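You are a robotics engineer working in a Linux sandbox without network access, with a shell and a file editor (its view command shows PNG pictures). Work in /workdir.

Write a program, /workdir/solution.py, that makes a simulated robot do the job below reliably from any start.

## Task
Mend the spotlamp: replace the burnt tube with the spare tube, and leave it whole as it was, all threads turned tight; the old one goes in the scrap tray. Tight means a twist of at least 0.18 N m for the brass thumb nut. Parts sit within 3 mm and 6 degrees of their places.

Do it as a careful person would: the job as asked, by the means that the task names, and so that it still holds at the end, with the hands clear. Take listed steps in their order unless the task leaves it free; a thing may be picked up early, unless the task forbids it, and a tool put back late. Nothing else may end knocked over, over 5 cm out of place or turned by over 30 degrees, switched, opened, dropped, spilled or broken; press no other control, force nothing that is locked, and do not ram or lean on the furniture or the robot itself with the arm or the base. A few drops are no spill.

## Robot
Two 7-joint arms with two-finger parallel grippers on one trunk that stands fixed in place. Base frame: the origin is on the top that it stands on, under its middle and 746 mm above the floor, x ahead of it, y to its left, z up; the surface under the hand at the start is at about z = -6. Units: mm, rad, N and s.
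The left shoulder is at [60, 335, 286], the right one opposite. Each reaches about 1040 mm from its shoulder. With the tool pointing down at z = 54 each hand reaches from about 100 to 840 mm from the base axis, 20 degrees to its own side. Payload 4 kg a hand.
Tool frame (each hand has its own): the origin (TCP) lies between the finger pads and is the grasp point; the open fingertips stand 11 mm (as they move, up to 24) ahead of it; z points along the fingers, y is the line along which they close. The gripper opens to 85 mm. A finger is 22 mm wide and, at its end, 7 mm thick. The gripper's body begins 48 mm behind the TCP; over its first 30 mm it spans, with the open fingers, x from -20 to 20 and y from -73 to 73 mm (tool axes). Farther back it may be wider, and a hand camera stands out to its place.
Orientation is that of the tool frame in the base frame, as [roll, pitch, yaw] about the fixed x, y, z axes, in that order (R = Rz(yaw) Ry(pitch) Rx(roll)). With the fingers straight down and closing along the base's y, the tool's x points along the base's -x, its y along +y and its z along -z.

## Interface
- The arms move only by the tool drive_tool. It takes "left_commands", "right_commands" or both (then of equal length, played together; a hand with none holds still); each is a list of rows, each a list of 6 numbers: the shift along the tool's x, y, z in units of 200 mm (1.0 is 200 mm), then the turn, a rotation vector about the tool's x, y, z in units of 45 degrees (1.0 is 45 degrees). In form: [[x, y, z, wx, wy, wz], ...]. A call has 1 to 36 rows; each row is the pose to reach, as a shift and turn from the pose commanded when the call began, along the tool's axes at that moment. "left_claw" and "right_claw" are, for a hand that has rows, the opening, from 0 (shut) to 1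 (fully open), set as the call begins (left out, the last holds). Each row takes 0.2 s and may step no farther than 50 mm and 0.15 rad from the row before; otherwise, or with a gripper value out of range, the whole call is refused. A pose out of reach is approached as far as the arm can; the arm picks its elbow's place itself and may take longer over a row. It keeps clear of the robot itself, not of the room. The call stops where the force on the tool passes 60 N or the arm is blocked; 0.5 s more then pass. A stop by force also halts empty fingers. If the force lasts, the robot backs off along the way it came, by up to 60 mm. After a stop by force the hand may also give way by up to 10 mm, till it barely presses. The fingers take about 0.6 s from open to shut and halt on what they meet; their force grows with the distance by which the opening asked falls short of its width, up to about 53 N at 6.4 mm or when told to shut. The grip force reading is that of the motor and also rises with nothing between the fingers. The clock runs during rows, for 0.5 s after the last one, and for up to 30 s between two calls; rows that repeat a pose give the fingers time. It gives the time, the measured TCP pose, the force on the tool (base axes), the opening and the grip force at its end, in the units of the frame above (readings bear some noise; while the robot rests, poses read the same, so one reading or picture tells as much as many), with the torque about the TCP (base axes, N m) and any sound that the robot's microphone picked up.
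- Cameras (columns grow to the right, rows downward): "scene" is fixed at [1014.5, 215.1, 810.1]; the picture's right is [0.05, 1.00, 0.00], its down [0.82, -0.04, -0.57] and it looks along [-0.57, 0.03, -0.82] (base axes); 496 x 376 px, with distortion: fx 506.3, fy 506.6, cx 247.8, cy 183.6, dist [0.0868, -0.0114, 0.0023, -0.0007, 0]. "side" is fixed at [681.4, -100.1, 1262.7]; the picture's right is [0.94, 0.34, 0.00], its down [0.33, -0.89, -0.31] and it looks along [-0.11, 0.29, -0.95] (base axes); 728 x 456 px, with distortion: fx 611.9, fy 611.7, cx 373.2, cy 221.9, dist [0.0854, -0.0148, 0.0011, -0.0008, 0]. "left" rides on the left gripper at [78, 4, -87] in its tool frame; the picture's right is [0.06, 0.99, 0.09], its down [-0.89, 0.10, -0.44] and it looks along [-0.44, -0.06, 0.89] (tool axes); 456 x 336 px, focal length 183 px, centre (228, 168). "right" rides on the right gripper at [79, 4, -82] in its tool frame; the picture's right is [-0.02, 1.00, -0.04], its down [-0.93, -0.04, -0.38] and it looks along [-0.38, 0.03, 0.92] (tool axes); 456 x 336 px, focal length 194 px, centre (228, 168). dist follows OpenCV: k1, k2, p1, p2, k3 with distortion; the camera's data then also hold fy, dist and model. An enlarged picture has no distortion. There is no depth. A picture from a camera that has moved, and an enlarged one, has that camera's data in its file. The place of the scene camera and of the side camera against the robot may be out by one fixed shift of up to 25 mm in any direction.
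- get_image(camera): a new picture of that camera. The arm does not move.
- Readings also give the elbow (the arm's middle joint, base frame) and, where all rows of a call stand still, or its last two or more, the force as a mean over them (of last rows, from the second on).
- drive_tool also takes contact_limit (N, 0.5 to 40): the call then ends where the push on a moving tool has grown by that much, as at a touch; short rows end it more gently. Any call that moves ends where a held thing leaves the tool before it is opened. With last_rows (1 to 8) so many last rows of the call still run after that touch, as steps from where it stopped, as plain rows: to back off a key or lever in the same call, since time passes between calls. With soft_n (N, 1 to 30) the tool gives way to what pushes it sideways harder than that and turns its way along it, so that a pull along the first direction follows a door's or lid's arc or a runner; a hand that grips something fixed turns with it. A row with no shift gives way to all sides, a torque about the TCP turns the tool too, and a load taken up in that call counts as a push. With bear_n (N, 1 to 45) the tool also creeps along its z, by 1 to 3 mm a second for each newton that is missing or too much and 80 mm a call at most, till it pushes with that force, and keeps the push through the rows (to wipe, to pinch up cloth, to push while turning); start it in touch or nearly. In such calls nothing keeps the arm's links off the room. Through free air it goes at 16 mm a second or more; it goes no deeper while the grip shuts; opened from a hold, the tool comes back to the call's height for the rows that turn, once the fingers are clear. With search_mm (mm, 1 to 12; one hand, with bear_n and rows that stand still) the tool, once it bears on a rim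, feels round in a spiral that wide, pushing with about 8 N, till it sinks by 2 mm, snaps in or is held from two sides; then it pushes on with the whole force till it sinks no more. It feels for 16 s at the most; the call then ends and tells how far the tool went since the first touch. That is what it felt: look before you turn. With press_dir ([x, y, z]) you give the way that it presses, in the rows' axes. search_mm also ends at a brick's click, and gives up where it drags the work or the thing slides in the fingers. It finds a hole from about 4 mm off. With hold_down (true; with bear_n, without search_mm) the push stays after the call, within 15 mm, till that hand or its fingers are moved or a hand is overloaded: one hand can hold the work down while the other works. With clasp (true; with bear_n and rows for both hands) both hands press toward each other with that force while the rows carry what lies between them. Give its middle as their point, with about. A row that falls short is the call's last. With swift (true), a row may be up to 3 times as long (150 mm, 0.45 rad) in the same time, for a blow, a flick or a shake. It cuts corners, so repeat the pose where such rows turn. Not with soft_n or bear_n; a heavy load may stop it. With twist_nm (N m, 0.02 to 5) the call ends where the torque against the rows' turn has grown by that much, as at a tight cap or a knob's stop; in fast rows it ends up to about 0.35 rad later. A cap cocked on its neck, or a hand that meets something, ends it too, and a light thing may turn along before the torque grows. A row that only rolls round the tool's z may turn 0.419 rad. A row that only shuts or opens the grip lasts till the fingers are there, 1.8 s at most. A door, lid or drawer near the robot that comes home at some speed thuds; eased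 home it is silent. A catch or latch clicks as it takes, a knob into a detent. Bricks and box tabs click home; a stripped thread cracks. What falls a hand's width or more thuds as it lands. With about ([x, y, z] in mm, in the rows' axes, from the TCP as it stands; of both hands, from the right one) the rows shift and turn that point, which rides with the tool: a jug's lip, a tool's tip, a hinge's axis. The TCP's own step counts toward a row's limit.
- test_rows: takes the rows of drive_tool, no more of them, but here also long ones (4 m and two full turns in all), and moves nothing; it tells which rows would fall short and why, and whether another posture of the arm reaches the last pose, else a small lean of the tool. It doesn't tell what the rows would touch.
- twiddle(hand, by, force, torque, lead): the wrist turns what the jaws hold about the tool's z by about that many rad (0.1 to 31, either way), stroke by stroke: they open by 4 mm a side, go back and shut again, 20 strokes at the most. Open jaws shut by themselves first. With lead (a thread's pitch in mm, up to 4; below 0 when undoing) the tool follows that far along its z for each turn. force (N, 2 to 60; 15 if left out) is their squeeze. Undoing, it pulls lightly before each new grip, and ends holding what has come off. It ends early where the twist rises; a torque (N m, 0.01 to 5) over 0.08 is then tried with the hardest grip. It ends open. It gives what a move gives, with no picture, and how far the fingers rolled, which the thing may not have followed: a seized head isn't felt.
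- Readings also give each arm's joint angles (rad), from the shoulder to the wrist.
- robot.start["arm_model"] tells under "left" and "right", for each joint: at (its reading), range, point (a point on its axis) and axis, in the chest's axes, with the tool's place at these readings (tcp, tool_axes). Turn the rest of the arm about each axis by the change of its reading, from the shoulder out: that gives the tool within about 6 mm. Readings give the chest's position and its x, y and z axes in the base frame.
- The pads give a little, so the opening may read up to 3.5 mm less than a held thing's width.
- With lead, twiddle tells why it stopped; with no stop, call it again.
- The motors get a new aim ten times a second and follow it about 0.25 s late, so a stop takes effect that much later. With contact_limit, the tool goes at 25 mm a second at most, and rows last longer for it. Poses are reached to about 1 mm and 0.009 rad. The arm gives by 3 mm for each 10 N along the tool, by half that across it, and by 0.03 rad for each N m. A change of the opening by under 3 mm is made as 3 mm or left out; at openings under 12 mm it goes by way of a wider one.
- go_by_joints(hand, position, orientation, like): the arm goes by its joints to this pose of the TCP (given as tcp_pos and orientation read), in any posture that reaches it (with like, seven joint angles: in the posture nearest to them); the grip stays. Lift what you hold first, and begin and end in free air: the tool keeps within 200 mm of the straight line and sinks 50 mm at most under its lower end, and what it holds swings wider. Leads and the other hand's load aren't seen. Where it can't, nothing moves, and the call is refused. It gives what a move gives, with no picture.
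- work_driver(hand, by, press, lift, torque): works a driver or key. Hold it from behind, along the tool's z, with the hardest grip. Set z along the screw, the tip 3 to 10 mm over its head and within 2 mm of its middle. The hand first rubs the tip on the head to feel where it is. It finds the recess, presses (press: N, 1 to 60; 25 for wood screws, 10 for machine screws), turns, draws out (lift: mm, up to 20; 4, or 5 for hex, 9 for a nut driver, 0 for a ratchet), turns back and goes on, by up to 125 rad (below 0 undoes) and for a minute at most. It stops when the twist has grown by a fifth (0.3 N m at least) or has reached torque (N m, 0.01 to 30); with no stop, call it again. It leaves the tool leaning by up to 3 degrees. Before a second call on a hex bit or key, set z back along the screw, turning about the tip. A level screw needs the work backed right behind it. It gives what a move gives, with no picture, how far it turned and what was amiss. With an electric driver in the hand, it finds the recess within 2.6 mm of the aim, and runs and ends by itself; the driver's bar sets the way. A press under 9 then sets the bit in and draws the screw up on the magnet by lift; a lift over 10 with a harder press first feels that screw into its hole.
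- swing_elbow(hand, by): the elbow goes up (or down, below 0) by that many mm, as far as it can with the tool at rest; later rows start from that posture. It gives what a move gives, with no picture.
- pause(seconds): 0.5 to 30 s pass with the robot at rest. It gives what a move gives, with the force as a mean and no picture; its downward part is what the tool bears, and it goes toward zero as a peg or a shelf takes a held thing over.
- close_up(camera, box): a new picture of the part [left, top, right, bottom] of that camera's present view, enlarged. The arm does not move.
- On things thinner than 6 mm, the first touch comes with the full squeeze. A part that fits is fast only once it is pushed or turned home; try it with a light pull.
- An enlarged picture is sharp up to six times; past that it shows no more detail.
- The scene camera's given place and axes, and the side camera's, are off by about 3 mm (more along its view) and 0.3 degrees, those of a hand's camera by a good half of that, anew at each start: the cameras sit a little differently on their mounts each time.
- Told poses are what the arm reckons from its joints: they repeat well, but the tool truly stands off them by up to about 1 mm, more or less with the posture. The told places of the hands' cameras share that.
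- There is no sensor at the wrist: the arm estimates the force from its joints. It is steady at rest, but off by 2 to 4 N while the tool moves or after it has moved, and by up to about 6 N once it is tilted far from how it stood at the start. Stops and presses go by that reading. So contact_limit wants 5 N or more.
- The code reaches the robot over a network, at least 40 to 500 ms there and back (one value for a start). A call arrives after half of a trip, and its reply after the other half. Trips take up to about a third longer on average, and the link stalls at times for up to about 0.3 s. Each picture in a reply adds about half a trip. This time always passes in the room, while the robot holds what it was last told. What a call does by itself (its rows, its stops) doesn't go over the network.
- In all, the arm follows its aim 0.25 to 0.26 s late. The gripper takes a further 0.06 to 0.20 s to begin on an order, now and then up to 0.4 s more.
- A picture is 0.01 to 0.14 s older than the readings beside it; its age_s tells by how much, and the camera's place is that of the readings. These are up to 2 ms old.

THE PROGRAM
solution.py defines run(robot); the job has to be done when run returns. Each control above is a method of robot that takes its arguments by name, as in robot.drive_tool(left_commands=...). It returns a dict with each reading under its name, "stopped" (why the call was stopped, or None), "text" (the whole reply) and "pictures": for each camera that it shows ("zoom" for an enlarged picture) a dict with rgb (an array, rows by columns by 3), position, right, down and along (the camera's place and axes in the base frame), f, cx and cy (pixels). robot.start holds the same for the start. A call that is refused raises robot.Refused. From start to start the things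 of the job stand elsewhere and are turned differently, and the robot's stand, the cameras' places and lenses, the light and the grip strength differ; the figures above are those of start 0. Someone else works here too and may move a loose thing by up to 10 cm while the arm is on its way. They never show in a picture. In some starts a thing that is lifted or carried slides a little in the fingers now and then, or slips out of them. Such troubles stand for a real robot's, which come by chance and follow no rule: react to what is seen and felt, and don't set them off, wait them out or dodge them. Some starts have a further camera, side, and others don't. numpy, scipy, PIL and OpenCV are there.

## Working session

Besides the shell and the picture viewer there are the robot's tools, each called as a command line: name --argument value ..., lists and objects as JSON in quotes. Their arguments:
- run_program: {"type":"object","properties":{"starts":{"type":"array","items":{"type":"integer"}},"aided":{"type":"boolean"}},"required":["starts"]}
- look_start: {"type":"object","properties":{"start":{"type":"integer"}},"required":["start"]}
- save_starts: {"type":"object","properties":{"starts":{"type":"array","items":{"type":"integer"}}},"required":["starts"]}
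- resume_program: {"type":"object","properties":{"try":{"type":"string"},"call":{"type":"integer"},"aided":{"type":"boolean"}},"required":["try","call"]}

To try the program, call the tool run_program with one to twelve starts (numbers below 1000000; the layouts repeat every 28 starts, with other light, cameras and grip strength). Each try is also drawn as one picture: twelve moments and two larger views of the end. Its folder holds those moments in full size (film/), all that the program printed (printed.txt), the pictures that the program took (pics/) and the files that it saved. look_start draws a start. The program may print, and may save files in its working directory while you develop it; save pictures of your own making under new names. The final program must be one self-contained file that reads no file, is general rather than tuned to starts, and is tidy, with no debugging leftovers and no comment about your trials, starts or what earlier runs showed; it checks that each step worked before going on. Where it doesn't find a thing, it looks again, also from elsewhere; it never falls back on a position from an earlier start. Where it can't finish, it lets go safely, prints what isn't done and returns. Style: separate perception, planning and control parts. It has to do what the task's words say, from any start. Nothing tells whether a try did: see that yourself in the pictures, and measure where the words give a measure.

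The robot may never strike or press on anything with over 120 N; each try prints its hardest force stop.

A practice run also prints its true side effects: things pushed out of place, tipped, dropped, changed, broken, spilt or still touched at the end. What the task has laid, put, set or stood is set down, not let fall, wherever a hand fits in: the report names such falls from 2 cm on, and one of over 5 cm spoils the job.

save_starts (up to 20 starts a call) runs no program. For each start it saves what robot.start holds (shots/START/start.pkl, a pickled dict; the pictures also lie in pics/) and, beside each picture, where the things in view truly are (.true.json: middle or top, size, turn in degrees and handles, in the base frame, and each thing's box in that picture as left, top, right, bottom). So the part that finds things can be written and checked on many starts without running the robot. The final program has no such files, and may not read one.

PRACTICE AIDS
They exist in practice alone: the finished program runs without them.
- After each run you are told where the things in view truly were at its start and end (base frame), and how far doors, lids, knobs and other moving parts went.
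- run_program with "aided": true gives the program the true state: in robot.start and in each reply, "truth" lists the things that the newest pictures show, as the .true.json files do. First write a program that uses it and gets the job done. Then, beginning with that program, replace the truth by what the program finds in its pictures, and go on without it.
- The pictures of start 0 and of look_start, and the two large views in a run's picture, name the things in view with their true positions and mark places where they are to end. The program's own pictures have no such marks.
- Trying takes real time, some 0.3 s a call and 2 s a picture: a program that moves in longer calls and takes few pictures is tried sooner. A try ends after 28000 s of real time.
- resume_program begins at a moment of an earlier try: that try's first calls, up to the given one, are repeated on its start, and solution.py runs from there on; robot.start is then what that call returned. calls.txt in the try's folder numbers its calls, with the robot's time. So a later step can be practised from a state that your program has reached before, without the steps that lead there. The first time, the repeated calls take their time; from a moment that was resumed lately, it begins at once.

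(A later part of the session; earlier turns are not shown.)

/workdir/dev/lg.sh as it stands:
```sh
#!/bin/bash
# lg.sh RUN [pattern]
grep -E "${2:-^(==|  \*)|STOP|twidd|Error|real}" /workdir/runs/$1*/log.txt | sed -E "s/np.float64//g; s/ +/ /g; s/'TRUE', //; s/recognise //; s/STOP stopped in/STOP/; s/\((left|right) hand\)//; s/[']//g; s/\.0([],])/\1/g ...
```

resume_program --try "runs/015_start19" --call 70 --aided true

```text
start 19: the program ran to its end; ended at 321 s after 18 calls; force stops 0; side effects: uv nut1 is still touched; picture: runs/018_start19/film.png
truly, at the start (base frame, mm): lamp housing middle [655.0, 34.0, 40.0], turned 31.0 degrees; tube middle [672.0, 5.0, 39.0], turned 31.0 degrees; spare tube middle [822.0, 240.0, 5.0], turned -132.0 degrees; tube middle [638.0, 63.0, 39.0], turned 31.0 degrees; tube retainer middle [655.0, 34.0, 54.0], turned 31.0 degrees; filter screen middle [655.0, 34.0, 72.0], turned 31.0 degrees; safety grille middle [655.0, 34.0, 81.0], turned 31.0 degrees; brass thumb nut middle [576.0, -13.0, 80.0], turned 166.0 degrees; brass thumb nut middle [734.0, 81.0, 80.0], turned -159.0 degrees; burnt tube middle [655.0, 34.0, 39.0], turned 31.0 degrees; scrap top [681.0, 319.0, 1.0], turned -86.0 degrees; spotlamp leaflet middle [487.0, 422.0, 122.0], turned 44.0 degrees; scrap tray middle [681.0, 319.0, 12.0], turned -86.0 degrees; ointment mill leaflet middle [269.0, 531.0, 122.0], turned -142.0 degrees
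truly, at the end (base frame, mm): lamp housing middle [646.0, 30.0, 40.0], turned 48.0 degrees; tube middle [670.0, 7.0, 39.0], turned 48.0 degrees; spare tube middle [822.0, 240.0, 5.0], turned -132.0 degrees; tube middle [621.0, 53.0, 39.0], turned 48.0 degrees; tube retainer middle [646.0, 31.0, 54.0], turned 47.0 degrees; filter screen middle [646.0, 31.0, 72.0], turned 47.0 degrees; safety grille middle [646.0, 31.0, 81.0], turned 47.0 degrees; brass thumb nut middle [584.0, -37.0, 80.0], turned -177.0 degrees; brass thumb nut middle [707.0, 97.0, 89.0], turned -55.0 degrees; burnt tube middle [646.0, 30.0, 39.0], turned 48.0 degrees; scrap top [681.0, 319.0, 1.0], turned -86.0 degrees; tube rest middle [880.0, 199.0, 7.0], turned 31.0 degrees; scrap tray middle [681.0, 319.0, 12.0], turned -86.0 degrees; spotlamp leaflet middle [487.0, 422.0, 122.0], turned 44.0 degrees
278.8 [731.5, 83.1, 100.9] [3.14, 0.011, -0.738] [1.0, 0.4, -0.3] [0.01, -0.02, -0.24] 0.255 35.9 None [] [([657.0, 30.0, 40.0], 36.0, 0), ([582.0, -24.0, 80.0], 171.0, 0), ([731.0, 83.0, 84.0], 170.0, 0)]
281.0 [731.4, 83.0, 100.8] [3.14, 0.011, -0.738] [0.6, -0.5, -0.4] [0.07, -0.08, -0.27] 0.253 24.3 None [] [([657.0, 30.0, 40.0], 36.0, 0), ([582.0, -24.0, 80.0], 171.0, 0), ([731.0, 83.0, 84.0], 170.0, 0)]
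284.6 [711.3, 97.5, 100.8] [-3.138, 0.007, -0.731] [7.6, 5.0, -0.3] [0.01, -0.17, -0.23] 0.588 24.3 None [] [([644.0, 35.0, 40.0], 43.0, 0), ([578.0, -28.0, 80.0], 178.0, 0), ([711.0, 98.0, 84.0], 171.0, 0)]
286.4 [710.3, 97.3, 100.8] [-3.14, 0.01, -0.731] [6.2, 5.4, -4.0] [-0.17, -0.09, -0.17] 0.585 24.3 None [] [([644.0, 35.0, 40.0], 43.0, 0), ([577.0, -28.0, 80.0], 178.0, 0), ([710.0, 98.0, 84.0], 171.0, 0)]
288.2 [710.1, 97.3, 100.7] [-3.14, 0.01, -0.733] [5.5, 4.0, 0.4] [0.01, 0.02, -0.28] 0.586 24.3 None [] [([643.0, 35.0, 40.0], 43.0, 0), ([577.0, -28.0, 80.0], 178.0, 0), ([710.0, 98.0, 84.0], 171.0, 0)]
290.6 [710.1, 97.4, 100.6] [-3.14, 0.01, -0.733] [1.0, -0.2, -0.8] [-0.08, 0.11, -0.26] 0.586 38.9 None [] [([643.0, 35.0, 40.0], 43.0, 0), ([577.0, -28.0, 80.0], 178.0, 0), ([710.0, 98.0, 84.0], 171.0, 0)]
304.4 [709.4, 96.7, 100.9] [3.138, 0.016, -0.526] [-0.9, -0.2, -0.2] [0.22, -0.2, -0.1] 0.569 35.9 the twist at the wrist rose to the torque asked for ['fingers rolled: -0.192', 'strokes: 2'] [([646.0, 30.0, 40.0], 48.0, 0), ([584.0, -37.0, 80.0], -177.0, 0), ([707.0, 98.0, 84.0], -176.0, 0)]
311.0 [706.7, 95.5, 100.9] [3.124, 0.004, -1.527] [-0.1, -2.1, -0.8] [0.35, -0.07, -0.29] 0.581 35.6 None ['fingers rolled: 0.995', 'strokes: 1'] [([646.0, 30.0, 40.0], 48.0, 0), ([584.0, -37.0, 80.0], -177.0, 0), ([707.0, 98.0, 84.0], 127.0, 0)]
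320.8 [707.5, 99.2, 106.5] [-3.126, -0.002, 1.569] [0.5, -0.4, -1.7] [0.09, 0.08, -0.3] 0.595 24.3 it has come off its thread and is still held ['fingers rolled: -3.107', 'strokes: 2'] [([646.0, 30.0, 40.0], 48.0, 0), ([584.0, -37.0, 80.0], -177.0, 0), ([707.0, 97.0, 89.0], -55.0, 2)]
```

```bash
cd /workdir && W=200 dev/lg.sh 015_start1/ | grep -v twidd | sed -n '/step 3/,$p' | head -60
```

```text
grep: /workdir/runs/015_start1/*/log.txt: No such file or directory
```

```bash
cd /workdir && cat src/d_find.py | sed -n '1,125p'; sed -n '/^def fit_shape/,$p' src/b_vision.py
```

```text
# ======================================================================================
# Perception: finding things
# ======================================================================================

def blobs(view, colour, z, sizes):
    """Patches of a colour whose width, were they at height z, lies within `sizes`: their pixels."""
    mask = colour_masks(view.rgb, view.light)[colour].astype(np.uint8)
    mask = cv2.morphologyEx(mask, cv2.MORPH_CLOSE, np.ones((3, 3), np.uint8))
    count, labels, stats, centres = cv2.connectedComponentsWithStats(mask)
    found = []
    for k in range(1, count):
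        point = view.on_plane(centres[k], z)
        width = np.sqrt(stats[k, cv2.CC_STAT_AREA]) / view.pixels_per_mm(point)
        if sizes[0] < width < sizes[1] and norm(point) < 1200:
            found.append(np.argwhere(labels == k)[:, ::-1].astype(float))
    return found


def paired_blobs(view, colour, z, sizes, spans):
    """Level poses midway between two patches of a colour that lie a given span apart."""
    points = [view.on_plane(pixels.mean(0), z) for pixels in blobs(view, colour, z, sizes)]
    return [level((a + b) / 2, bearing(b - a)) for a, b in combinations(points, 2)
            if spans[0] < norm(a - b) < spans[1]]


def distinct(poses, gap):
    """The poses without those that lie within the gap of an earlier one."""
    kept = []
    for pose in poses:
        if all(apart(pose.p, other.p) > gap for other in kept):
            kept.append(pose)
    return kept


def guess_lamps(views):
    """Rough poses of the shut lamp, best first: two brass nuts with purple between, seen by many."""
    grid = np.array(list(product(np.linspace(-100, 100, 60), np.linspace(-62, 62, 40), [-12.])))
    guesses = []
    for view in views:
        for pose in paired_blobs(view, "gold", 76., (11, 45), (150, 215)):
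            purple = colour_masks(view.colours(view.project(pose(grid))), view.light)["purple"].mean()
            guesses.append((pose, 1 + min(10 * purple, 1.), view))

    def votes(pose):
        return sum(max([score * np.exp(-(apart(pose.p, other.p) / 45) ** 2
                                       - (wrap(pose.yaw - other.yaw, np.pi) / 0.2) ** 2)
                        for other, score, seen_by in guesses if seen_by is view], default=0.) for view in views)

    return [pose.shifted(-80 * UP)
            for pose in distinct(sorted((guess[0] for guess in guesses), key=votes, reverse=True), 60)]


class Grid:
    """A square of the base frame's x-y plane, cut into cells; arrays over it are [y, x]."""

    def __init__(self, centre, radius, cell):
        self.cell, self.count = cell, 2 * int(radius / cell)
        self.origin = np.asarray(centre[:2], float) - self.count // 2 * cell

    def points(self, z):
        x, y = np.meshgrid(*(self.origin[:, None] + self.cell * np.arange(self.count)))
        return np.stack([x, y, np.full_like(x, z)], -1)

    def index(self, points):
        return np.round((np.asarray(points)[..., :2] - self.origin) / self.cell).astype(int)

    def picture(self, view, z):
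        """The view as if from straight above, true for height z, and the cells that it covers."""
        points = self.points(z)
        return view.colours(view.project(points)), view.shows(points)


def search_shape(shape, scale, view, foot, top, centre, radius, yaws, count=4, cell=1.6):
    """Level poses near a centre at which the shape's edges best meet those of the picture."""
    z = foot + top * scale
    grid = Grid(centre, radius + 1.15 * scale * shape.radius, cell)
    picture, covered = grid.picture(view, z)
    gradient = np.gradient(np.sqrt(picture + 10), axis=(0, 1))
    field = ((gradient[1] + 1j * gradient[0]) ** 2).sum(2)
    field = ndimage.gaussian_filter(covered * field / (np.abs(field) + 0.06), 0.9)
    spectrum = np.fft.fft2(field)
    best, best_yaw = np.full(field.shape, -1.), np.zeros(field.shape)
    for yaw in yaws:
        pose = level(at_height(centre, foot), yaw)
        points, tangents, _ = shape.outline(pose.inverse()(view.eye) / scale)
        sight = pose(points * scale) - view.eye
        flat = view.eye + sight * (z - view.eye[2]) / sight[:, 2:] - pose.p
        column, row = np.round(flat[:, :2] / cell).astype(int).T % grid.count
        template = np.zeros(field.shape, complex)
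        np.add.at(template, (row, column), -((tangents @ pose.R.T) @ (1, 1j, 0)) ** 2 / len(points))
        score = np.fft.ifft2(spectrum * np.fft.fft2(template).conj()).real
        best_yaw[score > best] = yaw
        best = np.maximum(best, score)
    places = grid.points(foot)
    peaks = (best == ndimage.maximum_filter(best, 7)) & (norm((places - centre)[..., :2], axis=2) <= radius)
    order = np.argsort(-best[peaks])[:count]
    return [level(place, yaw) for place, yaw in zip(places[peaks][order], best_yaw[peaks][order])]


def colour_share(kind, pose, scale, views):
    """The share of the part's coloured points that have its colour in the pictures."""
    marks = pose(kind.marks * scale)
    hits = [colour_masks(view.colours(view.project(marks)), view.light)[kind.colour][view.shows(marks)]
            for view in views]
    return np.concatenate(hits + [[False]]).mean()


def recognise(kind, guess, scale, views, play=None, pivot=(0, 0, 0), least=0.72):
    """The part's pose, if the pictures show such a part about where it is guessed to be."""
    def best(fits):
        return max(fits, key=lambda f: f.support + f.snugness + 0.3 * colour_share(kind, f.pose, scale, views))

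    play = play or kind.play
    fit = best(fit_shape(kind.shape, guess, scale, views, play, reach, pivot) for reach in (1.2, 3., 8.))
    if fit.support < 0.9 and not kind.round:
        starts = [guess.turned(pitch * play[4] * guess.R[:, 1], guess(pivot)).shifted(guess.R @ (x, 0, z * play[2]))
                  for x, z, pitch in product((0, -5, 5), (0, -0.8, 0.8), (0, -1.3, 1.3) if play[4] > FIXED else (0,))]
        fit = best([fit] + [fit_shape(kind.shape, start, scale, views, play, 4., pivot) for start in starts])
    share = colour_share(kind, fit.pose, scale, views)
    trace("recognise", kind, guess, fit, share, views)  # DEV
    return fit.pose if fit.support > least and share > 0.3 else None


def guess_places(kind, scale, view, foot, centre, radius):
    """Rough poses, best first, at which a wide picture seems to show such a part lying at this height."""
def fit_shape(shape, pose, scale, views, play=LYING, reach=4., pivot=(0, 0, 0), stretch=1e-6, mount_play=None):
    """Move a shape until its edges lie on those of the pictures.

    `play` is how far it may be off along and about its own axes (through `pivot`), `stretch` how
    far its scale may. With `mount_play` the views' common camera error is solved for as well.
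    """
    spread = np.r_[play, stretch, np.full(6, 1e-7) if mount_play is None else mount_play]
    gone = np.zeros(13)
    if mount_play is not None:
        gone[7:] = views[0].mount
    for width in np.r_[np.geomspace(reach, 0.8, 5), 0.8]:
        found = [match_edges(shape, pose, scale, view, width) for view in views]
        found = [f for f in found if f is not None]
        if not found:
            return Fit(pose, scale)
        for softness in (0.6 * width, 0.35 * width, 0.25 * width):
            hinge, rows, errors = pose(pivot), [], []
            for f in found:
                points, error, slope = misses(f, pose, scale)
                errors.append(error)
                rows.append(np.column_stack([
                    slope @ pose.R, np.cross(points - hinge, slope) @ pose.R, (slope @ pose.R * f.local).sum(1),
                    -slope @ f.view.axes, -np.cross(points - f.view.eye, slope) @ f.view.axes]))
            rows, errors = np.concatenate(rows) * spread, np.concatenate(errors)
            sure = np.concatenate([f.weights for f in found])
            weights = sure / (1 + (errors / softness) ** 2) / max(0.5, softness) ** 2
            step = -spread * np.linalg.solve(rows.T @ (rows * weights[:, None]) + np.eye(13),
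                                             rows.T @ (weights * errors) + gone / spread)
            gone += step
            pose = pose.turned(pose.R @ step[3:6], hinge).shifted(pose.R @ step[:3])
            scale += step[6]
            if mount_play is not None:
                for view in views:
                    view.remount(gone[7:].copy())
    return Fit(pose, scale, np.mean((sure > 0.15) & (np.abs(errors) < 0.6)),
               np.mean(sure * np.exp(-(errors / 0.25) ** 2)))
```

```bash
cd /workdir && sed -i 's#runs/$1\*/log#runs/$1/log#' dev/lg.sh
W=200 dev/lg.sh 015_start1 | grep -v twidd | sed -n '/step 3/,$p' | head -40
```

```text
== step 3 lift_off [safety grille] call 96
 * #11 GRILLE [473.7 382.53 59.16] yaw 44.4 tilt 0.1 d [-0.07 0.25 0.14] sup 0.97 col 0.90 ([473 383 73] 44 0 59.0)
 * #12 GRILLE [473.49 382.4 59.12] yaw 44.4 tilt 0.1 d [-0.24 0.05 -0.04] sup 0.96 col 0.89 ([473 383 73] 44 0 59.0)
 * short 0.060 [0.68 0.56] False
 * #13 GRILLE [244.92 130.5 40.02] yaw 44.4 tilt 0.8 d [0.09 0.56 0.36] sup 0.96 col 0.92 ([245 131 54] 44 0 40.0)
 * held [ 0.1 -0.56 -0.36] [ 0.3 -0.39 -0.39]
111 drive l 21 {contac: 6.5} t 528.6 [245.3 128.2 29.1] h44.2 [ 0.1 -0.3] F [-0.6 0.4 3.1] Tz 0.13 w 7.3 g 95.6 j -1.058 STOP row 17 : touch 
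 * short 0.778 [-0.05 -0.88] True
== step 4 lift_off [filter screen] call 113
 * #14 SCREEN [473.62 382.88 53.43] yaw 44.4 tilt 0.3 d [0.2 0.3 0.1] sup 0.98 col 0.97 ([473 383 65] 44 0 54.0)
 * #15 SCREEN [473.58 382.35 53.18] yaw 44.4 tilt 0.3 d [-0.41 -0.35 -0.25] sup 0.95 col 0.97 ([473 383 65] 44 0 54.0)
 * short -0.937 [ 0.05 -0.37] False
 * #16 SCREEN [525.65 184.35 39.18] yaw 44.7 tilt 0.4 d [-0.3 -0.4 -0.56] sup 0.98 col 0.96 ([525 185 51] 45 0 39.0)
 * held [-0.3 0.4 0.56] [-0.07 -0.25 -0.19]
127 drive l 21 {contac: 6.5} t 553.9 [564.2 145.9 26.3] h43.7 [ 0.3 -0.1] F [-1.5 1.8 1.7] Tz 0.04 w 4.8 g 91.9 j -0.703 STOP row 19 : touch 
 * short -0.211 [ 0.89 -0.36] True
== step 5 lift_off [tube retainer] call 129
 * #17 RETAINER [473.63 382.55 42.23] yaw 44.4 tilt 0.2 d [-0.23 -0.24 0.17] sup 0.99 col 0.97 ([473 383 48] 44 0 43.0)
 * #18 RETAINER [473.46 382.63 41.96] yaw 44.4 tilt 0.2 d [-0.07 0.17 -0.27] sup 0.99 col 0.93 ([473 383 48] 44 0 43.0)
 * short 0.293 [-0.01 0.52] False
139 drive l 8 {contac: 12} t 570.3 [506.4 349.3 93.1] h44.4 [0.3 0.2] F [-1.4 3 -4.8] Tz -0.05 w 8.4 g 96.0 j -0.326 STOP row 8 : touch 
 * #19 RETAINER [362.63 50.54 38.67] yaw 43.8 tilt 1.0 d [ 1.48 -1.41 3.3 ] sup 0.66 col 0.84 ([361 50 29] 44 9 15.0)
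 * SETBACK the tube retainer does not show in the fingers as it should
 * #20 RETAINER [359.81 49.57 45.66] yaw 44.3 tilt 0.7 d [ 2.02 -1.42 6.12] sup 0.69 col 0.80 ([358 48 33] 44 9 18.0)
 * SETBACK the tube retainer does not show in the fingers as it should
 * #21 RETAINER [360.17 50.06 44.77] yaw 44.3 tilt 0.3 d [ 1.71 -1.39 5.51] sup 0.67 col 0.84 ([358 49 33] 44 8 18.0)
 * SETBACK the tube retainer does not show in the fingers as it should
 * #22 RETAINER [359.8 50.31 44.89] yaw 44.2 tilt 0.6 d [ 2.26 -1.28 5.8 ] sup 0.69 col 0.80 ([358 49 33] 44 9 17.0)
 * SETBACK the tube retainer does not show in the fingers as it should
 * #23 RETAINER [360.29 50.35 44.5 ] yaw 43.7 tilt 0.5 d [ 2.38 -1. 5.22] sup 0.70 col 0.80 ([358 49 33] 44 8 18.0)
 * SETBACK the tube retainer does not show in the fingers as it should
 * #24 RETAINER [359.63 49.42 45.25] yaw 44.2 tilt 0.4 d [ 1.63 -1.34 5.02] sup 0.68 col 0.84 ([358 49 34] 44 8 19.0)
163 drive l 25 {contac: 6.5} t 600.8 [391.9 15.7 26.1] h44.4 [0.6 0.4] F [0.8 0.9 1.6] Tz 0.2 w 8.4 g 95.7 j -1.073 STOP row 16 : touch 
real 783 s cpu 15
```

```bash
cd /workdir && grep -nE "^(13[2-9]|14[0-9]) " runs/015_start1/log.txt | cut -c1-220; python3 dev/lib2.py 015_start1 18 19; sed -n '/^@dataclass/,/^def /p;/^RETAINER/,/^$/p' src/c_shapes.py | head -120; grep -n "slack\|LYING\|FIXED =" src/*.py
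```

```text
120:133 drive l 6 {'left_c': 0.26} t 562.6 [507.1, 348.7, 99.9] h44.5 [0.2 0.1] F [-0.8, -0.4, 2.2] Tz 0.23 w 22.4 g 0.0 j -0.328  
122:136 drive l 8 {'contac': 6.5} t 565.4 [507.2, 348.7, 68.9] h44.5 [0.2 0.1] F [0.3, 0.0, 1.9] Tz 0.23 w 22.4 g 0.0 j -0.295  
124:137 drive l 2  t 566.5 [507.4, 348.4, 69.2] h44.5 [0.2 0.1] F [0.3, 0.0, 2.0] Tz 0.23 w 22.4 g 0.1 j -0.295  
125:138 drive l 3 {'left_c': 0.0} t 568.1 [507.5, 348.5, 69.2] h44.5 [0.2 0.1] F [0.5, 0.0, 0.6] Tz 0.01 w 8.4 g 95.2 j -0.297  
126:139 drive l 8 {'contac': 12} t 570.3 [506.4, 349.3, 93.1] h44.4 [0.3 0.2] F [-1.4, 3.0, -4.8] Tz -0.05 w 8.4 g 96.0 j -0.326 STOP stopped in row 8 (left hand): touch 
127:140 drive l 3 {'contac': 12} t 571.5 [506.1, 348.1, 105.5] h44.4 [-0.8  1.1] F [-0.7, -0.3, -9.9] Tz 0.03 w 8.4 g 95.3 j -0.326  
128:141 drive l 20  t 576.2 [393.9, 16.0, 62.4] h44.1 [ 0.8 -0.7] F [-0.8, 0.5, 0.9] Tz 0.17 w 8.4 g 95.1 j -1.121  
131:144 drive l 5 {'contac': 12} t 579.1 [393.8, 15.5, 84.7] h44.1 [ 0.8 -0.7] F [0.1, -0.1, -1.6] Tz -0.21 w 8.4 g 95.9 j -1.143  
132:145 drive l 3  t 580.4 [391.1, 15.1, 66.7] h44.4 [ 0.1 -0.2] F [-0.3, -0.6, 0.6] Tz 0.03 w 8.4 g 96.1 j -1.117  
135:148 drive l 5 {'contac': 12} t 583.4 [391.3, 15.3, 89.0] h44.4 [ 0.1 -0.2] F [-0.4, 0.8, -2.0] Tz -0.22 w 8.4 g 95.4 j -1.14  
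136:149 drive l 3  t 584.7 [391.9, 15.7, 66.0] h44.4 [0.4 0.3] F [-0.3, 0.2, 1.0] Tz 0.03 w 8.4 g 95.6 j -1.103  
@dataclass(eq=False)
class Kind:
    """What a part looks like and how it is held."""
    shape: Shape
    half: tuple                   # half its length and width
    top: float                    # the height of its main edges over its origin
    colour: str
    marks: np.ndarray             # points that have that colour
    pinch: tuple = (0., 0., 0.)   # where the fingertips go
    width: float = 0.             # its width there
    seat: float = 0.              # the height of its origin in the lamp
    rest: float = 0.              # and on the table
    play: tuple = (15, 15, 8, 0.1, 0.1, 0.2)     # how far it may lie off a guess
    slack: tuple = (6, 1, 4, 0.02, 0.08, 0.02)   # how far it may shift in the fingers

    @property
    def round(self):
        return self.half[0] == self.half[1]

    @property
    def tubular(self):
        return self.rest > 0

    def corners(self, start=-1., end=1.):
        """The corners of its top between two shares of its half length."""
        return np.array([(x * self.half[0], y * self.half[1], self.top) for x in (start, end) for y in (-1, 1)])


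END_BAR = (70, 76, 82, 90), (-40, -25, -12, 12, 25, 40)
HOUSING = Kind(housing_shape(), (BASE_X, BASE_Y), BLOCK_TOP, "pale", mirrored(*END_BAR, BLOCK_TOP), play=LYING)
RETAINER = Kind(plate_shape(52.3, (64.7, 44), 0, 11.2), (PLATE_X, 53), 11.2, "dark", mirrored(*END_BAR, 11.2),
RETAINER = Kind(plate_shape(52.3, (64.7, 44), 0, 11.2), (PLATE_X, 53), 11.2, "dark", mirrored(*END_BAR, 11.2),
                pinch=(0, 48.15, 2.5), width=8.3, seat=BLOCK_TOP)
                pinch=(0, 48.15, 2.5), width=8.3, seat=BLOCK_TOP)
SCREEN = Kind(screen_shape(), (PLATE_X, 57), 6, "purple", mirrored(*END_BAR, 6),
SCREEN = Kind(screen_shape(), (PLATE_X, 57), 6, "purple", mirrored(*END_BAR, 6),
              pinch=(0, 54.35, 8.5), width=4.7, seat=59.8)
              pinch=(0, 54.35, 8.5), width=4.7, seat=59.8)
GRILLE = Kind(grille_shape(), (PLATE_X, 51), 4.2, "dark", mirrored((9, 15, 19, 23), (0,), 26),
GRILLE = Kind(grille_shape(), (PLATE_X, 51), 4.2, "dark", mirrored((9, 15, 19, 23), (0,), 26),
              pinch=(0, 0, 11), width=6.8, seat=65.5)
              pinch=(0, 0, 11), width=6.8, seat=65.5)
SPARE = Kind(tube_shape((47, 51.4, 56.2)), (TUBE_HALF, 8), 0, "blue", mirrored((48.4, 49.2, 50), (-3, 0, 3), 6.6),
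SPARE = Kind(tube_shape((47, 51.4, 56.2)), (TUBE_HALF, 8), 0, "blue", mirrored((48.4, 49.2, 50), (-3, 0, 3), 6.6),
             pinch=(0, 0, -5), width=2 * TUBE_RADIUS, seat=SEAT_Z, rest=TUBE_RADIUS,
             pinch=(0, 0, -5), width=2 * TUBE_RADIUS, seat=SEAT_Z, rest=TUBE_RADIUS,
             play=(15, 15, 12, FIXED, 0.15, 0.2), slack=(6, 1, 4, FIXED, 0.08, 0.02))
             play=(15, 15, 12, FIXED, 0.15, 0.2), slack=(6, 1, 4, FIXED, 0.08, 0.02))
BURNT = replace(SPARE, shape=tube_shape((25.3, 56.2)), colour="dark", marks=mirrored((32, 40, 48), (-3, 0, 3), 6.6))
BURNT = replace(SPARE, shape=tube_shape((25.3, 56.2)), colour="dark", marks=mirrored((32, 40, 48), (-3, 0, 3), 6.6))
NUT = Kind(nut_shape(), (NUT_RADIUS, NUT_RADIUS), NUT_HEIGHT, "gold", mirrored((5, 7, 9), (-4, 0, 4), NUT_HEIGHT),
NUT = Kind(nut_shape(), (NUT_RADIUS, NUT_RADIUS), NUT_HEIGHT, "gold", mirrored((5, 7, 9), (-4, 0, 4), NUT_HEIGHT),
           pinch=(0, 0, 3), width=2 * NUT_RADIUS, seat=NUT_SEAT,
           pinch=(0, 0, 3), width=2 * NUT_RADIUS, seat=NUT_SEAT,
           play=(15, 15, 0.3, FIXED, FIXED, FIXED), slack=(4, 1, 0.3, FIXED, FIXED, FIXED))
           play=(15, 15, 0.3, FIXED, FIXED, FIXED), slack=(4, 1, 0.3, FIXED, FIXED, FIXED))
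TRAY = Kind(tray_shape(), (TRAY_X, TRAY_Y), TRAY_TOP, "red", mirrored((20, 45, 70), (-38, 38), 24),
TRAY = Kind(tray_shape(), (TRAY_X, TRAY_Y), TRAY_TOP, "red", mirrored((20, 45, 70), (-38, 38), 24),
            play=(15, 15, 3, FIXED, FIXED, 0.2))
            play=(15, 15, 3, FIXED, FIXED, 0.2))
SHUT_LAMP = grille_shape(GRILLE.seat)
SHUT_LAMP = grille_shape(GRILLE.seat)
STUDS = add_studs(Shape(), NUT_SEAT)
STUDS = add_studs(Shape(), NUT_SEAT)



src/b_vision.py:217:FIXED = 1e-4
src/b_vision.py:218:LYING = (15, 15, 0.3, FIXED, FIXED, 0.2)
src/b_vision.py:221:def fit_shape(shape, pose, scale, views, play=LYING, reach=4., pivot=(0, 0, 0), stretch=1e-6, mount_play=None):
src/c_shapes.py:115:    slack: tuple = (6, 1, 4, 0.02, 0.08, 0.02)   # how far it may shift in the fingers
src/c_shapes.py:131:HOUSING = Kind(housing_shape(), (BASE_X, BASE_Y), BLOCK_TOP, "pale", mirrored(*END_BAR, BLOCK_TOP), play=LYING)
src/c_shapes.py:140:             play=(15, 15, 12, FIXED, 0.15, 0.2), slack=(6, 1, 4, FIXED, 0.08, 0.02))
src/c_shapes.py:144:           play=(15, 15, 0.3, FIXED, FIXED, FIXED), slack=(4, 1, 0.3, FIXED, FIXED, FIXED))
src/d_find.py:136:    fits = [fit_shape(kind.shape, guess, scale, [view], kind.play if kind.tubular else LYING, 7.)
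src/h_job.py:209:        pose = recognise(kind, guess, self.scale, views, kind.slack, pivot)
```

View /workdir/view/a.png

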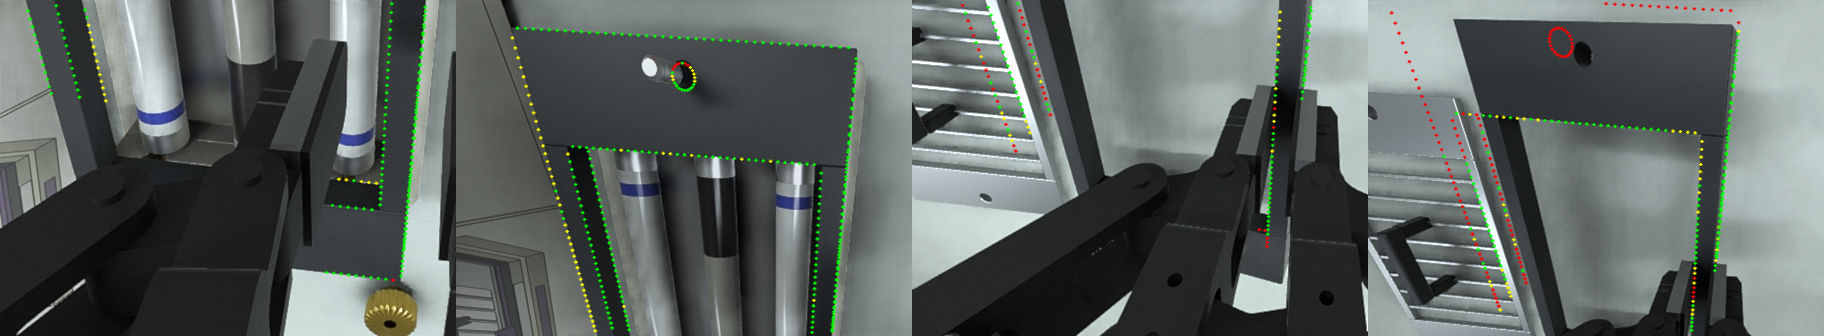

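```bash
cd /workdir && for s in 0 1 20; do echo start $s; grep -B1 -E "'contac': 12" runs/015_start$s/log.txt | grep -v '^--' | sed -E "s/[',]//g; s/ +/ /g" | cut -c1-130 | head -28; done
```

```text
start 0
63 twidd l 0 {by: -17.0 force: 50.0 torque: 0.6 lead: -1.0} t 224.2 [541.7 337.7 99.0] h-150.2 [0. 0.4] F [-0.1 1.1 -0.9] Tz 0.14 
64 drive l 2 {contac: 12} t 225.2 [541.8 338.0 107.6] h-150.2 [0.1 0.3] F [0.4 1.1 -2.5] Tz 0.16 w 22.8 g 52.9 j -2.971 
85 twidd l 0 {by: -17.0 force: 50.0 torque: 0.6 lead: -1.0} t 409.8 [371.8 300.2 99.9] h-136.8 [-0.1 0. ] F [0.5 0.5 -1.0] Tz 0.07
86 drive l 2 {contac: 12} t 410.9 [371.8 299.7 107.7] h-136.8 [-0.2 -0.1] F [1.0 1.8 -0.7] Tz -0.02 w 22.8 g 52.9 j -2.909 
102 drive l 3 {left_c: 0.0} t 440.6 [456.2 318.4 94.5] h12.7 [-0.1 -0.3] F [1.0 0.3 0.2] Tz 0.1 w 7.2 g 53.0 j 0.14 
103 drive l 5 {contac: 12} t 442.3 [455.7 318.3 116.4] h12.7 [-0.2 -0.2] F [1.1 1.6 -4.0] Tz 0.03 w 7.2 g 52.1 j 0.106 
118 drive l 3 {left_c: 0.0} t 465.0 [444.9 371.3 86.5] h12.7 [0.1 0.1] F [0.7 1.3 0.9] Tz 0.08 w 4.8 g 49.6 j 0.279 
119 drive l 6 {contac: 12} t 466.8 [444.5 371.6 113.7] h12.7 [0.1 0.1] F [1.2 1.5 -2.0] Tz 0.09 w 4.8 g 49.2 j 0.236 
134 drive l 3 {left_c: 0.0} t 491.9 [466.8 270.8 69.2] h12.8 [ 0. -0.1] F [-0.1 -0.2 -1.1] Tz 0.01 w 8.5 g 52.5 j 0.017 
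135 drive l 8 {contac: 12} t 494.4 [466.9 270.4 107.4] h12.8 [ 0.4 -0.2] F [-0.5 1.1 -3.1] Tz 0.12 w 8.5 g 52.8 j -0.016 
150 drive l 3 {left_c: 0.13} t 519.0 [456.2 318.7 52.2] h12.7 [0.3 0.2] F [0.5 1.9 1.3] Tz 0.28 w 14.5 g 20.5 j 0.101 
151 drive l 5 {contac: 12} t 520.6 [456.1 318.8 74.9] h12.7 [0.4 0.1] F [1.0 1.7 -2.3] Tz 0.19 w 14.5 g 20.2 j 0.073 
176 drive l 3 {left_c: 0.13} t 554.4 [664.9 379.6 19.0] h-56.0 [0. 0.4] F [1.1 0.4 0.2] Tz 0.05 w 14.8 g 20.1 j 1.122 
177 drive l 5 {contac: 12} t 556.1 [665.7 379.6 41.1] h-56.0 [0. 0.4] F [0.1 1.2 -2.4] Tz 0.11 w 14.8 g 20.1 j 1.119 
208 drive l 3 {left_c: 0.0} t 597.5 [212.1 128.8 19.9] h88.3 [-0.2 0.2] F [0.8 1.1 -1.0] Tz 0.06 w 8.5 g 52.7 j -1.393 
209 drive l 5 {contac: 12} t 599.1 [212.7 128.8 41.9] h88.3 [-0.2 0.1] F [0.5 0.6 -1.9] Tz 0.12 w 8.5 g 53.1 j -1.531 
233 drive l 3 {left_c: 0.0} t 630.7 [233.2 7.8 26.4] h12.6 [-0.1 0.4] F [0.3 -0.3 -1.1] Tz 0.2 w 4.8 g 50.0 j -1.29 
234 drive l 5 {contac: 12} t 632.4 [233.0 7.2 48.8] h12.6 [-0.1 0.3] F [0.4 1.0 -1.9] Tz 0.03 w 4.8 g 49.6 j -1.29 
269 drive l 3 {left_c: 0.0} t 675.6 [352.1 151.8 29.4] h13.1 [0. 0.1] F [0.0 1.3 0.1] Tz 0.17 w 7.2 g 52.5 j -0.745 
270 drive l 5 {contac: 12} t 677.3 [351.6 152.6 51.1] h13.1 [0. 0.1] F [0.2 0.0 -3.0] Tz 0.09 w 7.2 g 52.4 j -0.745 
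297 drive l 3 {left_c: 0.0} t 715.3 [284.8 210.0 20.0] h-30.0 [0.1 0.1] F [0.9 0.3 0.2] Tz 0.25 w 22.8 g 52.5 j -0.176 
298 drive l 5 {contac: 12} t 717.0 [284.9 209.4 42.0] h-30.0 [0.1 0.1] F [1.8 0.7 -1.4] Tz 0.09 w 22.8 g 53.0 j -0.166 
325 drive l 3 {left_c: 0.0} t 920.4 [389.7 33.1 20.8] h-30.1 [-0.2 -0.1] F [0.2 0.5 -2.0] Tz 0.05 w 23.2 g 52.7 j -0.377 
326 drive l 5 {contac: 12} t 922.0 [389.7 33.9 42.2] h-30.1 [-0.2 -0.1] F [0.8 -1.2 -2.0] Tz 0.26 w 23.2 g 53.0 j -0.368 
start 1
67 twidd l 0 {by: -17.0 force: 50.0 torque: 0.6 lead: -1.0} t 269.3 [535.3 443.4 101.2] h-138.4 [ 0.3 -0.2] F [-0.4 -0.5 -0.1] Tz 
68 drive l 2 {contac: 12} t 270.3 [535.4 443.8 109.5] h-138.4 [ 0.3 -0.2] F [-0.5 -0.4 0.1] Tz -0.11 w 22.7 g 95.6 j -2.962 
88 twidd l 0 {by: -17.0 force: 50.0 torque: 0.6 lead: -1.0} t 485.9 [411.5 322.1 100.2] h-133.8 [-0.4 0.1] F [0.2 0.9 -0.2] Tz -0.
89 drive l 2 {contac: 12} t 486.9 [411.3 322.2 108.3] h-133.8 [-0.4 0.1] F [-0.8 -0.5 -0.4] Tz -0.15 w 24.4 g 96.0 j -2.946 
105 drive l 3 {left_c: 0.0} t 516.0 [473.2 382.8 94.2] h44.6 [ 0. -0.1] F [-0.2 -0.1 3.2] Tz 0.08 w 7.3 g 95.9 j -0.246 
106 drive l 5 {contac: 12} t 517.6 [472.9 382.6 115.6] h44.6 [ 0.1 -0.1] F [0.1 0.2 -3.0] Tz -0.3 w 7.3 g 96.0 j -0.276 
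121 drive l 3 {left_c: 0.0} t 541.9 [511.5 343.7 85.9] h44.5 [ 0.1 -0.4] F [-1.3 -0.8 3.2] Tz 0.11 w 4.8 g 91.9 j -0.318 
122 drive l 6 {contac: 12} t 543.8 [511.8 343.8 113.1] h44.5 [ 0.1 -0.4] F [-1.0 -1.3 -0.4] Tz -0.2 w 4.5 g 92.3 j -0.351 
138 drive l 3 {left_c: 0.0} t 568.1 [507.5 348.5 69.2] h44.5 [0.2 0.1] F [0.5 0.0 0.6] Tz 0.01 w 8.4 g 95.2 j -0.297 
139 drive l 8 {contac: 12} t 570.3 [506.4 349.3 93.1] h44.4 [0.3 0.2] F [-1.4 3.0 -4.8] Tz -0.05 w 8.4 g 96.0 j -0.326 STOP stoppe
140 drive l 3 {contac: 12} t 571.5 [506.1 348.1 105.5] h44.4 [-0.8 1.1] F [-0.7 -0.3 -9.9] Tz 0.03 w 8.4 g 95.3 j -0.326 
 * SETBACK the tube retainer does not show in the fingers as it should
144 drive l 5 {contac: 12} t 579.1 [393.8 15.5 84.7] h44.1 [ 0.8 -0.7] F [0.1 -0.1 -1.6] Tz -0.21 w 8.4 g 95.9 j -1.143 
 * SETBACK the tube retainer does not show in the fingers as it should
148 drive l 5 {contac: 12} t 583.4 [391.3 15.3 89.0] h44.4 [ 0.1 -0.2] F [-0.4 0.8 -2.0] Tz -0.22 w 8.4 g 95.4 j -1.14 
 * SETBACK the tube retainer does not show in the fingers as it should
152 drive l 5 {contac: 12} t 587.6 [391.9 14.9 88.3] h44.4 [0.4 0.3] F [0.1 -0.4 -1.2] Tz -0.14 w 8.4 g 96.0 j -1.127 
 * SETBACK the tube retainer does not show in the fingers as it should
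156 drive l 5 {contac: 12} t 591.8 [391.2 15.5 88.4] h44.3 [-0.2 0.1] F [0.6 0.5 -3.7] Tz -0.26 w 8.4 g 95.7 j -1.122 
start 20
79 twidd r 0 {by: -17.0 force: 50.0 torque: 0.6 lead: -1.0} t 300.8 [601.5 -241.8 100.9] h-160.4 [ 0.1 -0.4] F [0.2 -0.3 1.3] Tz -
80 drive r 2 {contac: 12} t 301.8 [601.3 -241.4 108.9] h-160.4 [ 0.1 -0.4] F [-0.3 -1.6 0.5] Tz -0.22 w 24.0 g 71.4 j 2.822 
104 twidd r 0 {by: -17.0 force: 50.0 torque: 0.6 lead: -1.0} t 557.8 [428.0 -191.5 101.2] h-119.9 [0.1 0. ] F [-0.4 0.8 1.3] Tz -0
105 drive r 2 {contac: 12} t 558.9 [427.5 -190.9 109.0] h-119.9 [0.1 0. ] F [-0.7 1.6 1.4] Tz -0.13 w 24.0 g 71.9 j 2.939 
120 drive r 3 {right_: 0.0} t 585.5 [515.3 -216.0 94.4] h-16.6 [ 0.1 -0.3] F [0.1 -0.2 1.9] Tz -0.04 w 7.7 g 71.8 j -0.593 
121 drive r 5 {contac: 12} t 587.1 [515.0 -217.0 116.5] h-16.6 [ 0.2 -0.4] F [-0.2 0.7 -1.2] Tz -0.23 w 7.7 g 72.2 j -0.588 
137 drive r 3 {right_: 0.0} t 610.2 [531.1 -161.3 86.3] h-16.6 [-0.2 -0.2] F [-1.3 -0.9 2.2] Tz 0.12 w 4.8 g 68.6 j -0.689 
138 drive r 6 {contac: 12} t 612.0 [531.6 -161.1 114.3] h-16.6 [ 0.1 -0.3] F [-1.3 -1.2 -0.7] Tz -0.19 w 4.8 g 69.6 j -0.682 
154 drive r 3 {right_: 0.0} t 636.6 [529.4 -167.9 67.8] h-16.6 [-0.3 -0.2] F [0.1 -0.5 1.6] Tz -0.08 w 9.0 g 71.3 j -0.665 
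155 drive r 8 {contac: 12} t 638.8 [530.2 -168.1 108.2] h-16.7 [-0.2 -0.2] F [-0.5 -0.5 0.4] Tz -0.17 w 9.0 g 72.2 j -0.658 
 * SETBACK there is no room on the table to lay the parts aside
163 drive r 5 {contac: 12} t 653.4 [185.5 37.1 84.6] h-0.8 [-0.7 2. ] F [0.6 -1.5 0.0] Tz -0.32 w 9.0 g 71.9 j -1.365 
 * SETBACK there is no room on the table to lay the parts aside
171 drive r 5 {contac: 12} t 662.6 [189.5 38.5 82.6] h-0.4 [ 0.1 11.8] F [-1.0 -1.7 -0.3] Tz -0.32 w 9.0 g 72.0 j -1.155 
 * SETBACK there is no room on the table to lay the parts aside
180 drive r 5 {contac: 12} t 673.5 [188.8 39.4 83.5] h-0.5 [-0.3 12.5] F [-1.1 -1.2 0.0] Tz -0.15 w 9.0 g 71.9 j -1.143 
 * SETBACK there is no room on the table to lay the parts aside
189 drive r 5 {contac: 12} t 684.8 [190.3 37.7 82.9] h-0.4 [-0.3 13. ] F [-1.2 -0.8 0.6] Tz -0.31 w 9.0 g 71.3 j -1.122 
```

```bash
cd /workdir && W=200 dev/lg.sh 015_start20 | grep -v twidd | cut -c1-200 | grep -vE "^ \* (#[0-9]+ (NUT|GRILLE)|short)" | head -60
```

```text
== step 0 survey [] call 0
 * sight [ 513.92 -219.55 -4. ] [ 512.54 -217.1 -4. ] 1.022 0.915
 * #0 lamp SHUT_LAMP [ 515.15 -216.17 -9.92] yaw -16.7 tilt 0.0 d [0. 0. 0.] sup 0.92 col 1.00 ([515 -217 33] -16 0 -9.0)
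 * 1.047 [-2.14 1.8 -3.67 0. -0. 0.01]
 * rated [((1.29) array([ 740. -405. -13.])) ((1.28) array([ 740. -405. -13.])) ((0.43) array([ 432. -239. -3.]))]
 * #1 SPARE [ 739.59 -398.66 -8.23] yaw -155.0 tilt 0.5 d [-1.84 -6.22 4.83] sup 0.72 col 0.47 ([743 -398 3] -154 7 -11.0)
 * rated []
 * rated [((1.31) array([ 743. -398. 1.])) ((1.31) array([ 743. -398. 1.]))]
 * #2 SPARE [ 743.3 -396.77 1.71] yaw 25.1 tilt 3.6 d [0.83 0.84 0.52] sup 1.00 col 0.95 ([743 -398 3] -154 7 -11.0)
 * rated [((1.37) array([ 769. -216. -10.]))]
 * #3 TRAY [ 769.71 -216.59 -9.63] yaw 32.9 tilt 0.0 d [ 0.61 -0.52 0.41] sup 0.99 col 0.92 ([770 -218 5] 124 0 -9.0)
 * layouts 16 18
 * aside [(array([ 327. -332.]) -17) (array([ 159. -156.]) -2) (array([183. -12.]) -2) (array([ 311. -220.]) -17) (array([ 471. -356.]) -17)] tall 423
== step 1 undo_nut [far thumb nut] call 66
 * held [-0.99 -0.7 -0.05] [-0. -0. 0.]
84 drive r 21 {contac: 6.5} t 314.0 [313 -220.3 17.2] h29.8 [-0.1 0.1] F [-1.2 -0.1 1.9] Tz 0.05 w 24.0 g 71.4 j -0.082 STOP row 16 : touch 
== step 2 undo_nut [near thumb nut] call 86
 * held [ 0.3 -0.83 -0.08] [-0. -0. 0.]
110 drive r 21 {contac: 6.5} t 573.8 [471.3 -357.4 17.2] h0.1 [-0.2 -0.2] F [-1.2 -0.3 2.7] Tz 0.13 w 24.0 g 71.4 j -0.087 STOP row 17 : touch 
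== step 3 lift_off [safety grille] call 112
 * held [ 0.26 -0.92 -0.22] [ 0.27 -0.31 0.61]
126 drive r 21 {contac: 6.5} t 596.8 [326.9 -333.1 26.2] h-16.2 [ 0. -0.7] F [-1 0.3 0] Tz 0.03 w 7.7 g 71.2 j -0.34 STOP row 17 : touch 
== step 4 lift_off [filter screen] call 128
 * #15 SCREEN [ 515.26 -216.08 53.01] yaw -16.7 tilt 0.2 d [ 0.35 -0.06 0.34] sup 0.98 col 0.97 ([515 -217 65] -16 0 53.0)
 * #16 SCREEN [ 514.56 -215.09 52.96] yaw -16.7 tilt 0.2 d [-0.95 0.75 -0.05] sup 0.99 col 0.93 ([515 -217 65] -16 0 53.0)
 * #17 SCREEN [ 156.86 -156.66 35.96] yaw -2.2 tilt 0.7 d [-1.84 1.2 -0.36] sup 0.98 col 0.96 ([158 -158 48] -1 0 36.0)
 * held [-1.83 -1.21 0.35] [-0.41 -0.38 0.7 ]
143 drive r 21 {contac: 6.5} t 622.8 [160.9 -99.2 24] h-0.9 [ 0.1 -0.4] F [-3.7 -1.1 -0.2] Tz 0.01 w 4.8 g 69.2 j -1.47 STOP row 17 : touch 
== step 5 lift_off [tube retainer] call 145
 * #18 RETAINER [ 515.04 -215.88 41.16] yaw -16.9 tilt 0.3 d [-0.26 0.13 0.31] sup 0.99 col 0.97 ([515 -217 47] -16 0 42.0)
 * #19 RETAINER [ 514.46 -215.39 41.2 ] yaw -16.9 tilt 0.3 d [-0.7 0.29 0.04] sup 0.98 col 0.97 ([515 -217 47] -16 0 42.0)
 * GAP 10.406
 * #20 RETAINER [181.84 -10.66 34.72] yaw -2.7 tilt 2.6 d [-1.17 0.74 -0.39] sup 0.96 col 0.96 ([183 -12 41] -2 2 30.0)
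 * held [-1.17 -0.75 0.38] [0.48 2.22 0.72]
160 drive r 22 {contac: 6.5} t 648.3 [186.4 34.5 35] h-2.3 [-0.9 0.8] F [-0.2 0.7 -0.2] Tz -0.03 w 9.0 g 71.2 j -1.431 STOP row 7 : touch 
161 drive r 23 {contac: 6.5} t 649.9 [186.8 35.1 33.8] h-2.2 [-0.8 1.5] F [-0.3 -0.7 1.9] Tz -0.08 w 9.0 g 72.2 j -1.419 STOP row 5 : touch 
 * layouts 16 0
 * layouts 40 0
 * layouts 90 0
 * SETBACK there is no room on the table to lay the parts aside
 * layouts 16 1
 * #21 RETAINER [185.45 -12.85 36.34] yaw -1.4 tilt 9.4 d [ 1.6 -0.28 0.6 ] sup 0.95 col 0.96 ([186 -14 43] -1 9 20.0)
 * held [ 1.57 0.32 -0.66] [-0.35 9.17 -0.16]
168 drive r 21 {contac: 6.5} t 657.9 [188.2 36.1 46.3] h-1.6 [ 0.1 10.7] F [-2.3 -2.8 3.6] Tz -0.46 w 9.0 g 72.1 j -1.194 STOP row 3 : touch 
169 drive r 31 {contac: 6.5} t 659.4 [188.7 36.6 46.2] h-1.8 [-0.1 10.9] F [-2.6 -3.2 4.6] Tz -0.44 w 9.0 g 71.6 j -1.194 STOP row 5 : touch 
 * layouts 16 0
 * layouts 40 0
 * layouts 90 0
 * SETBACK there is no room on the table to lay the parts aside
 * layouts 16 1
 * #22 RETAINER [182.76 -12.62 36.05] yaw -2.1 tilt 0.5 d [ 0.29 -0.35 -0.09] sup 0.95 col 0.96 ([184 -14 42] -1 0 35.0)
 * held [0.29 0.35 0.04] [0.34 0.33 0.1 ]
176 drive r 21 {contac: 6.5} t 667.2 [189.5 35.9 44.4] h-1.6 [-0.4 11.3] F [-1.2 -2.8 3.8] Tz -0.41 w 9.0 g 71.5 j -1.178 STOP row 4 : touch 
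177 drive r 30 {contac: 6.5} t 669.0 [189.1 35.3 40.7] h-2.0 [-0.3 11.1] F [-0.6 -4 3.7] Tz -0.34 w 9.0 g 72.3 j -1.185 STOP row 6 : touch 
178 drive r 28 {contac: 6.5} t 670.1 [189.2 35.8 41.8] h-1.9 [-0.3 11.4] F [-1.1 -4.2 3.1] Tz -0.36 w 9.0 g 71.3 j -1.18 STOP row 3 : touch 
 * layouts 16 0
 * layouts 40 0
 * layouts 90 0
 * SETBACK there is no room on the table to lay the parts aside
 * layouts 16 1
```

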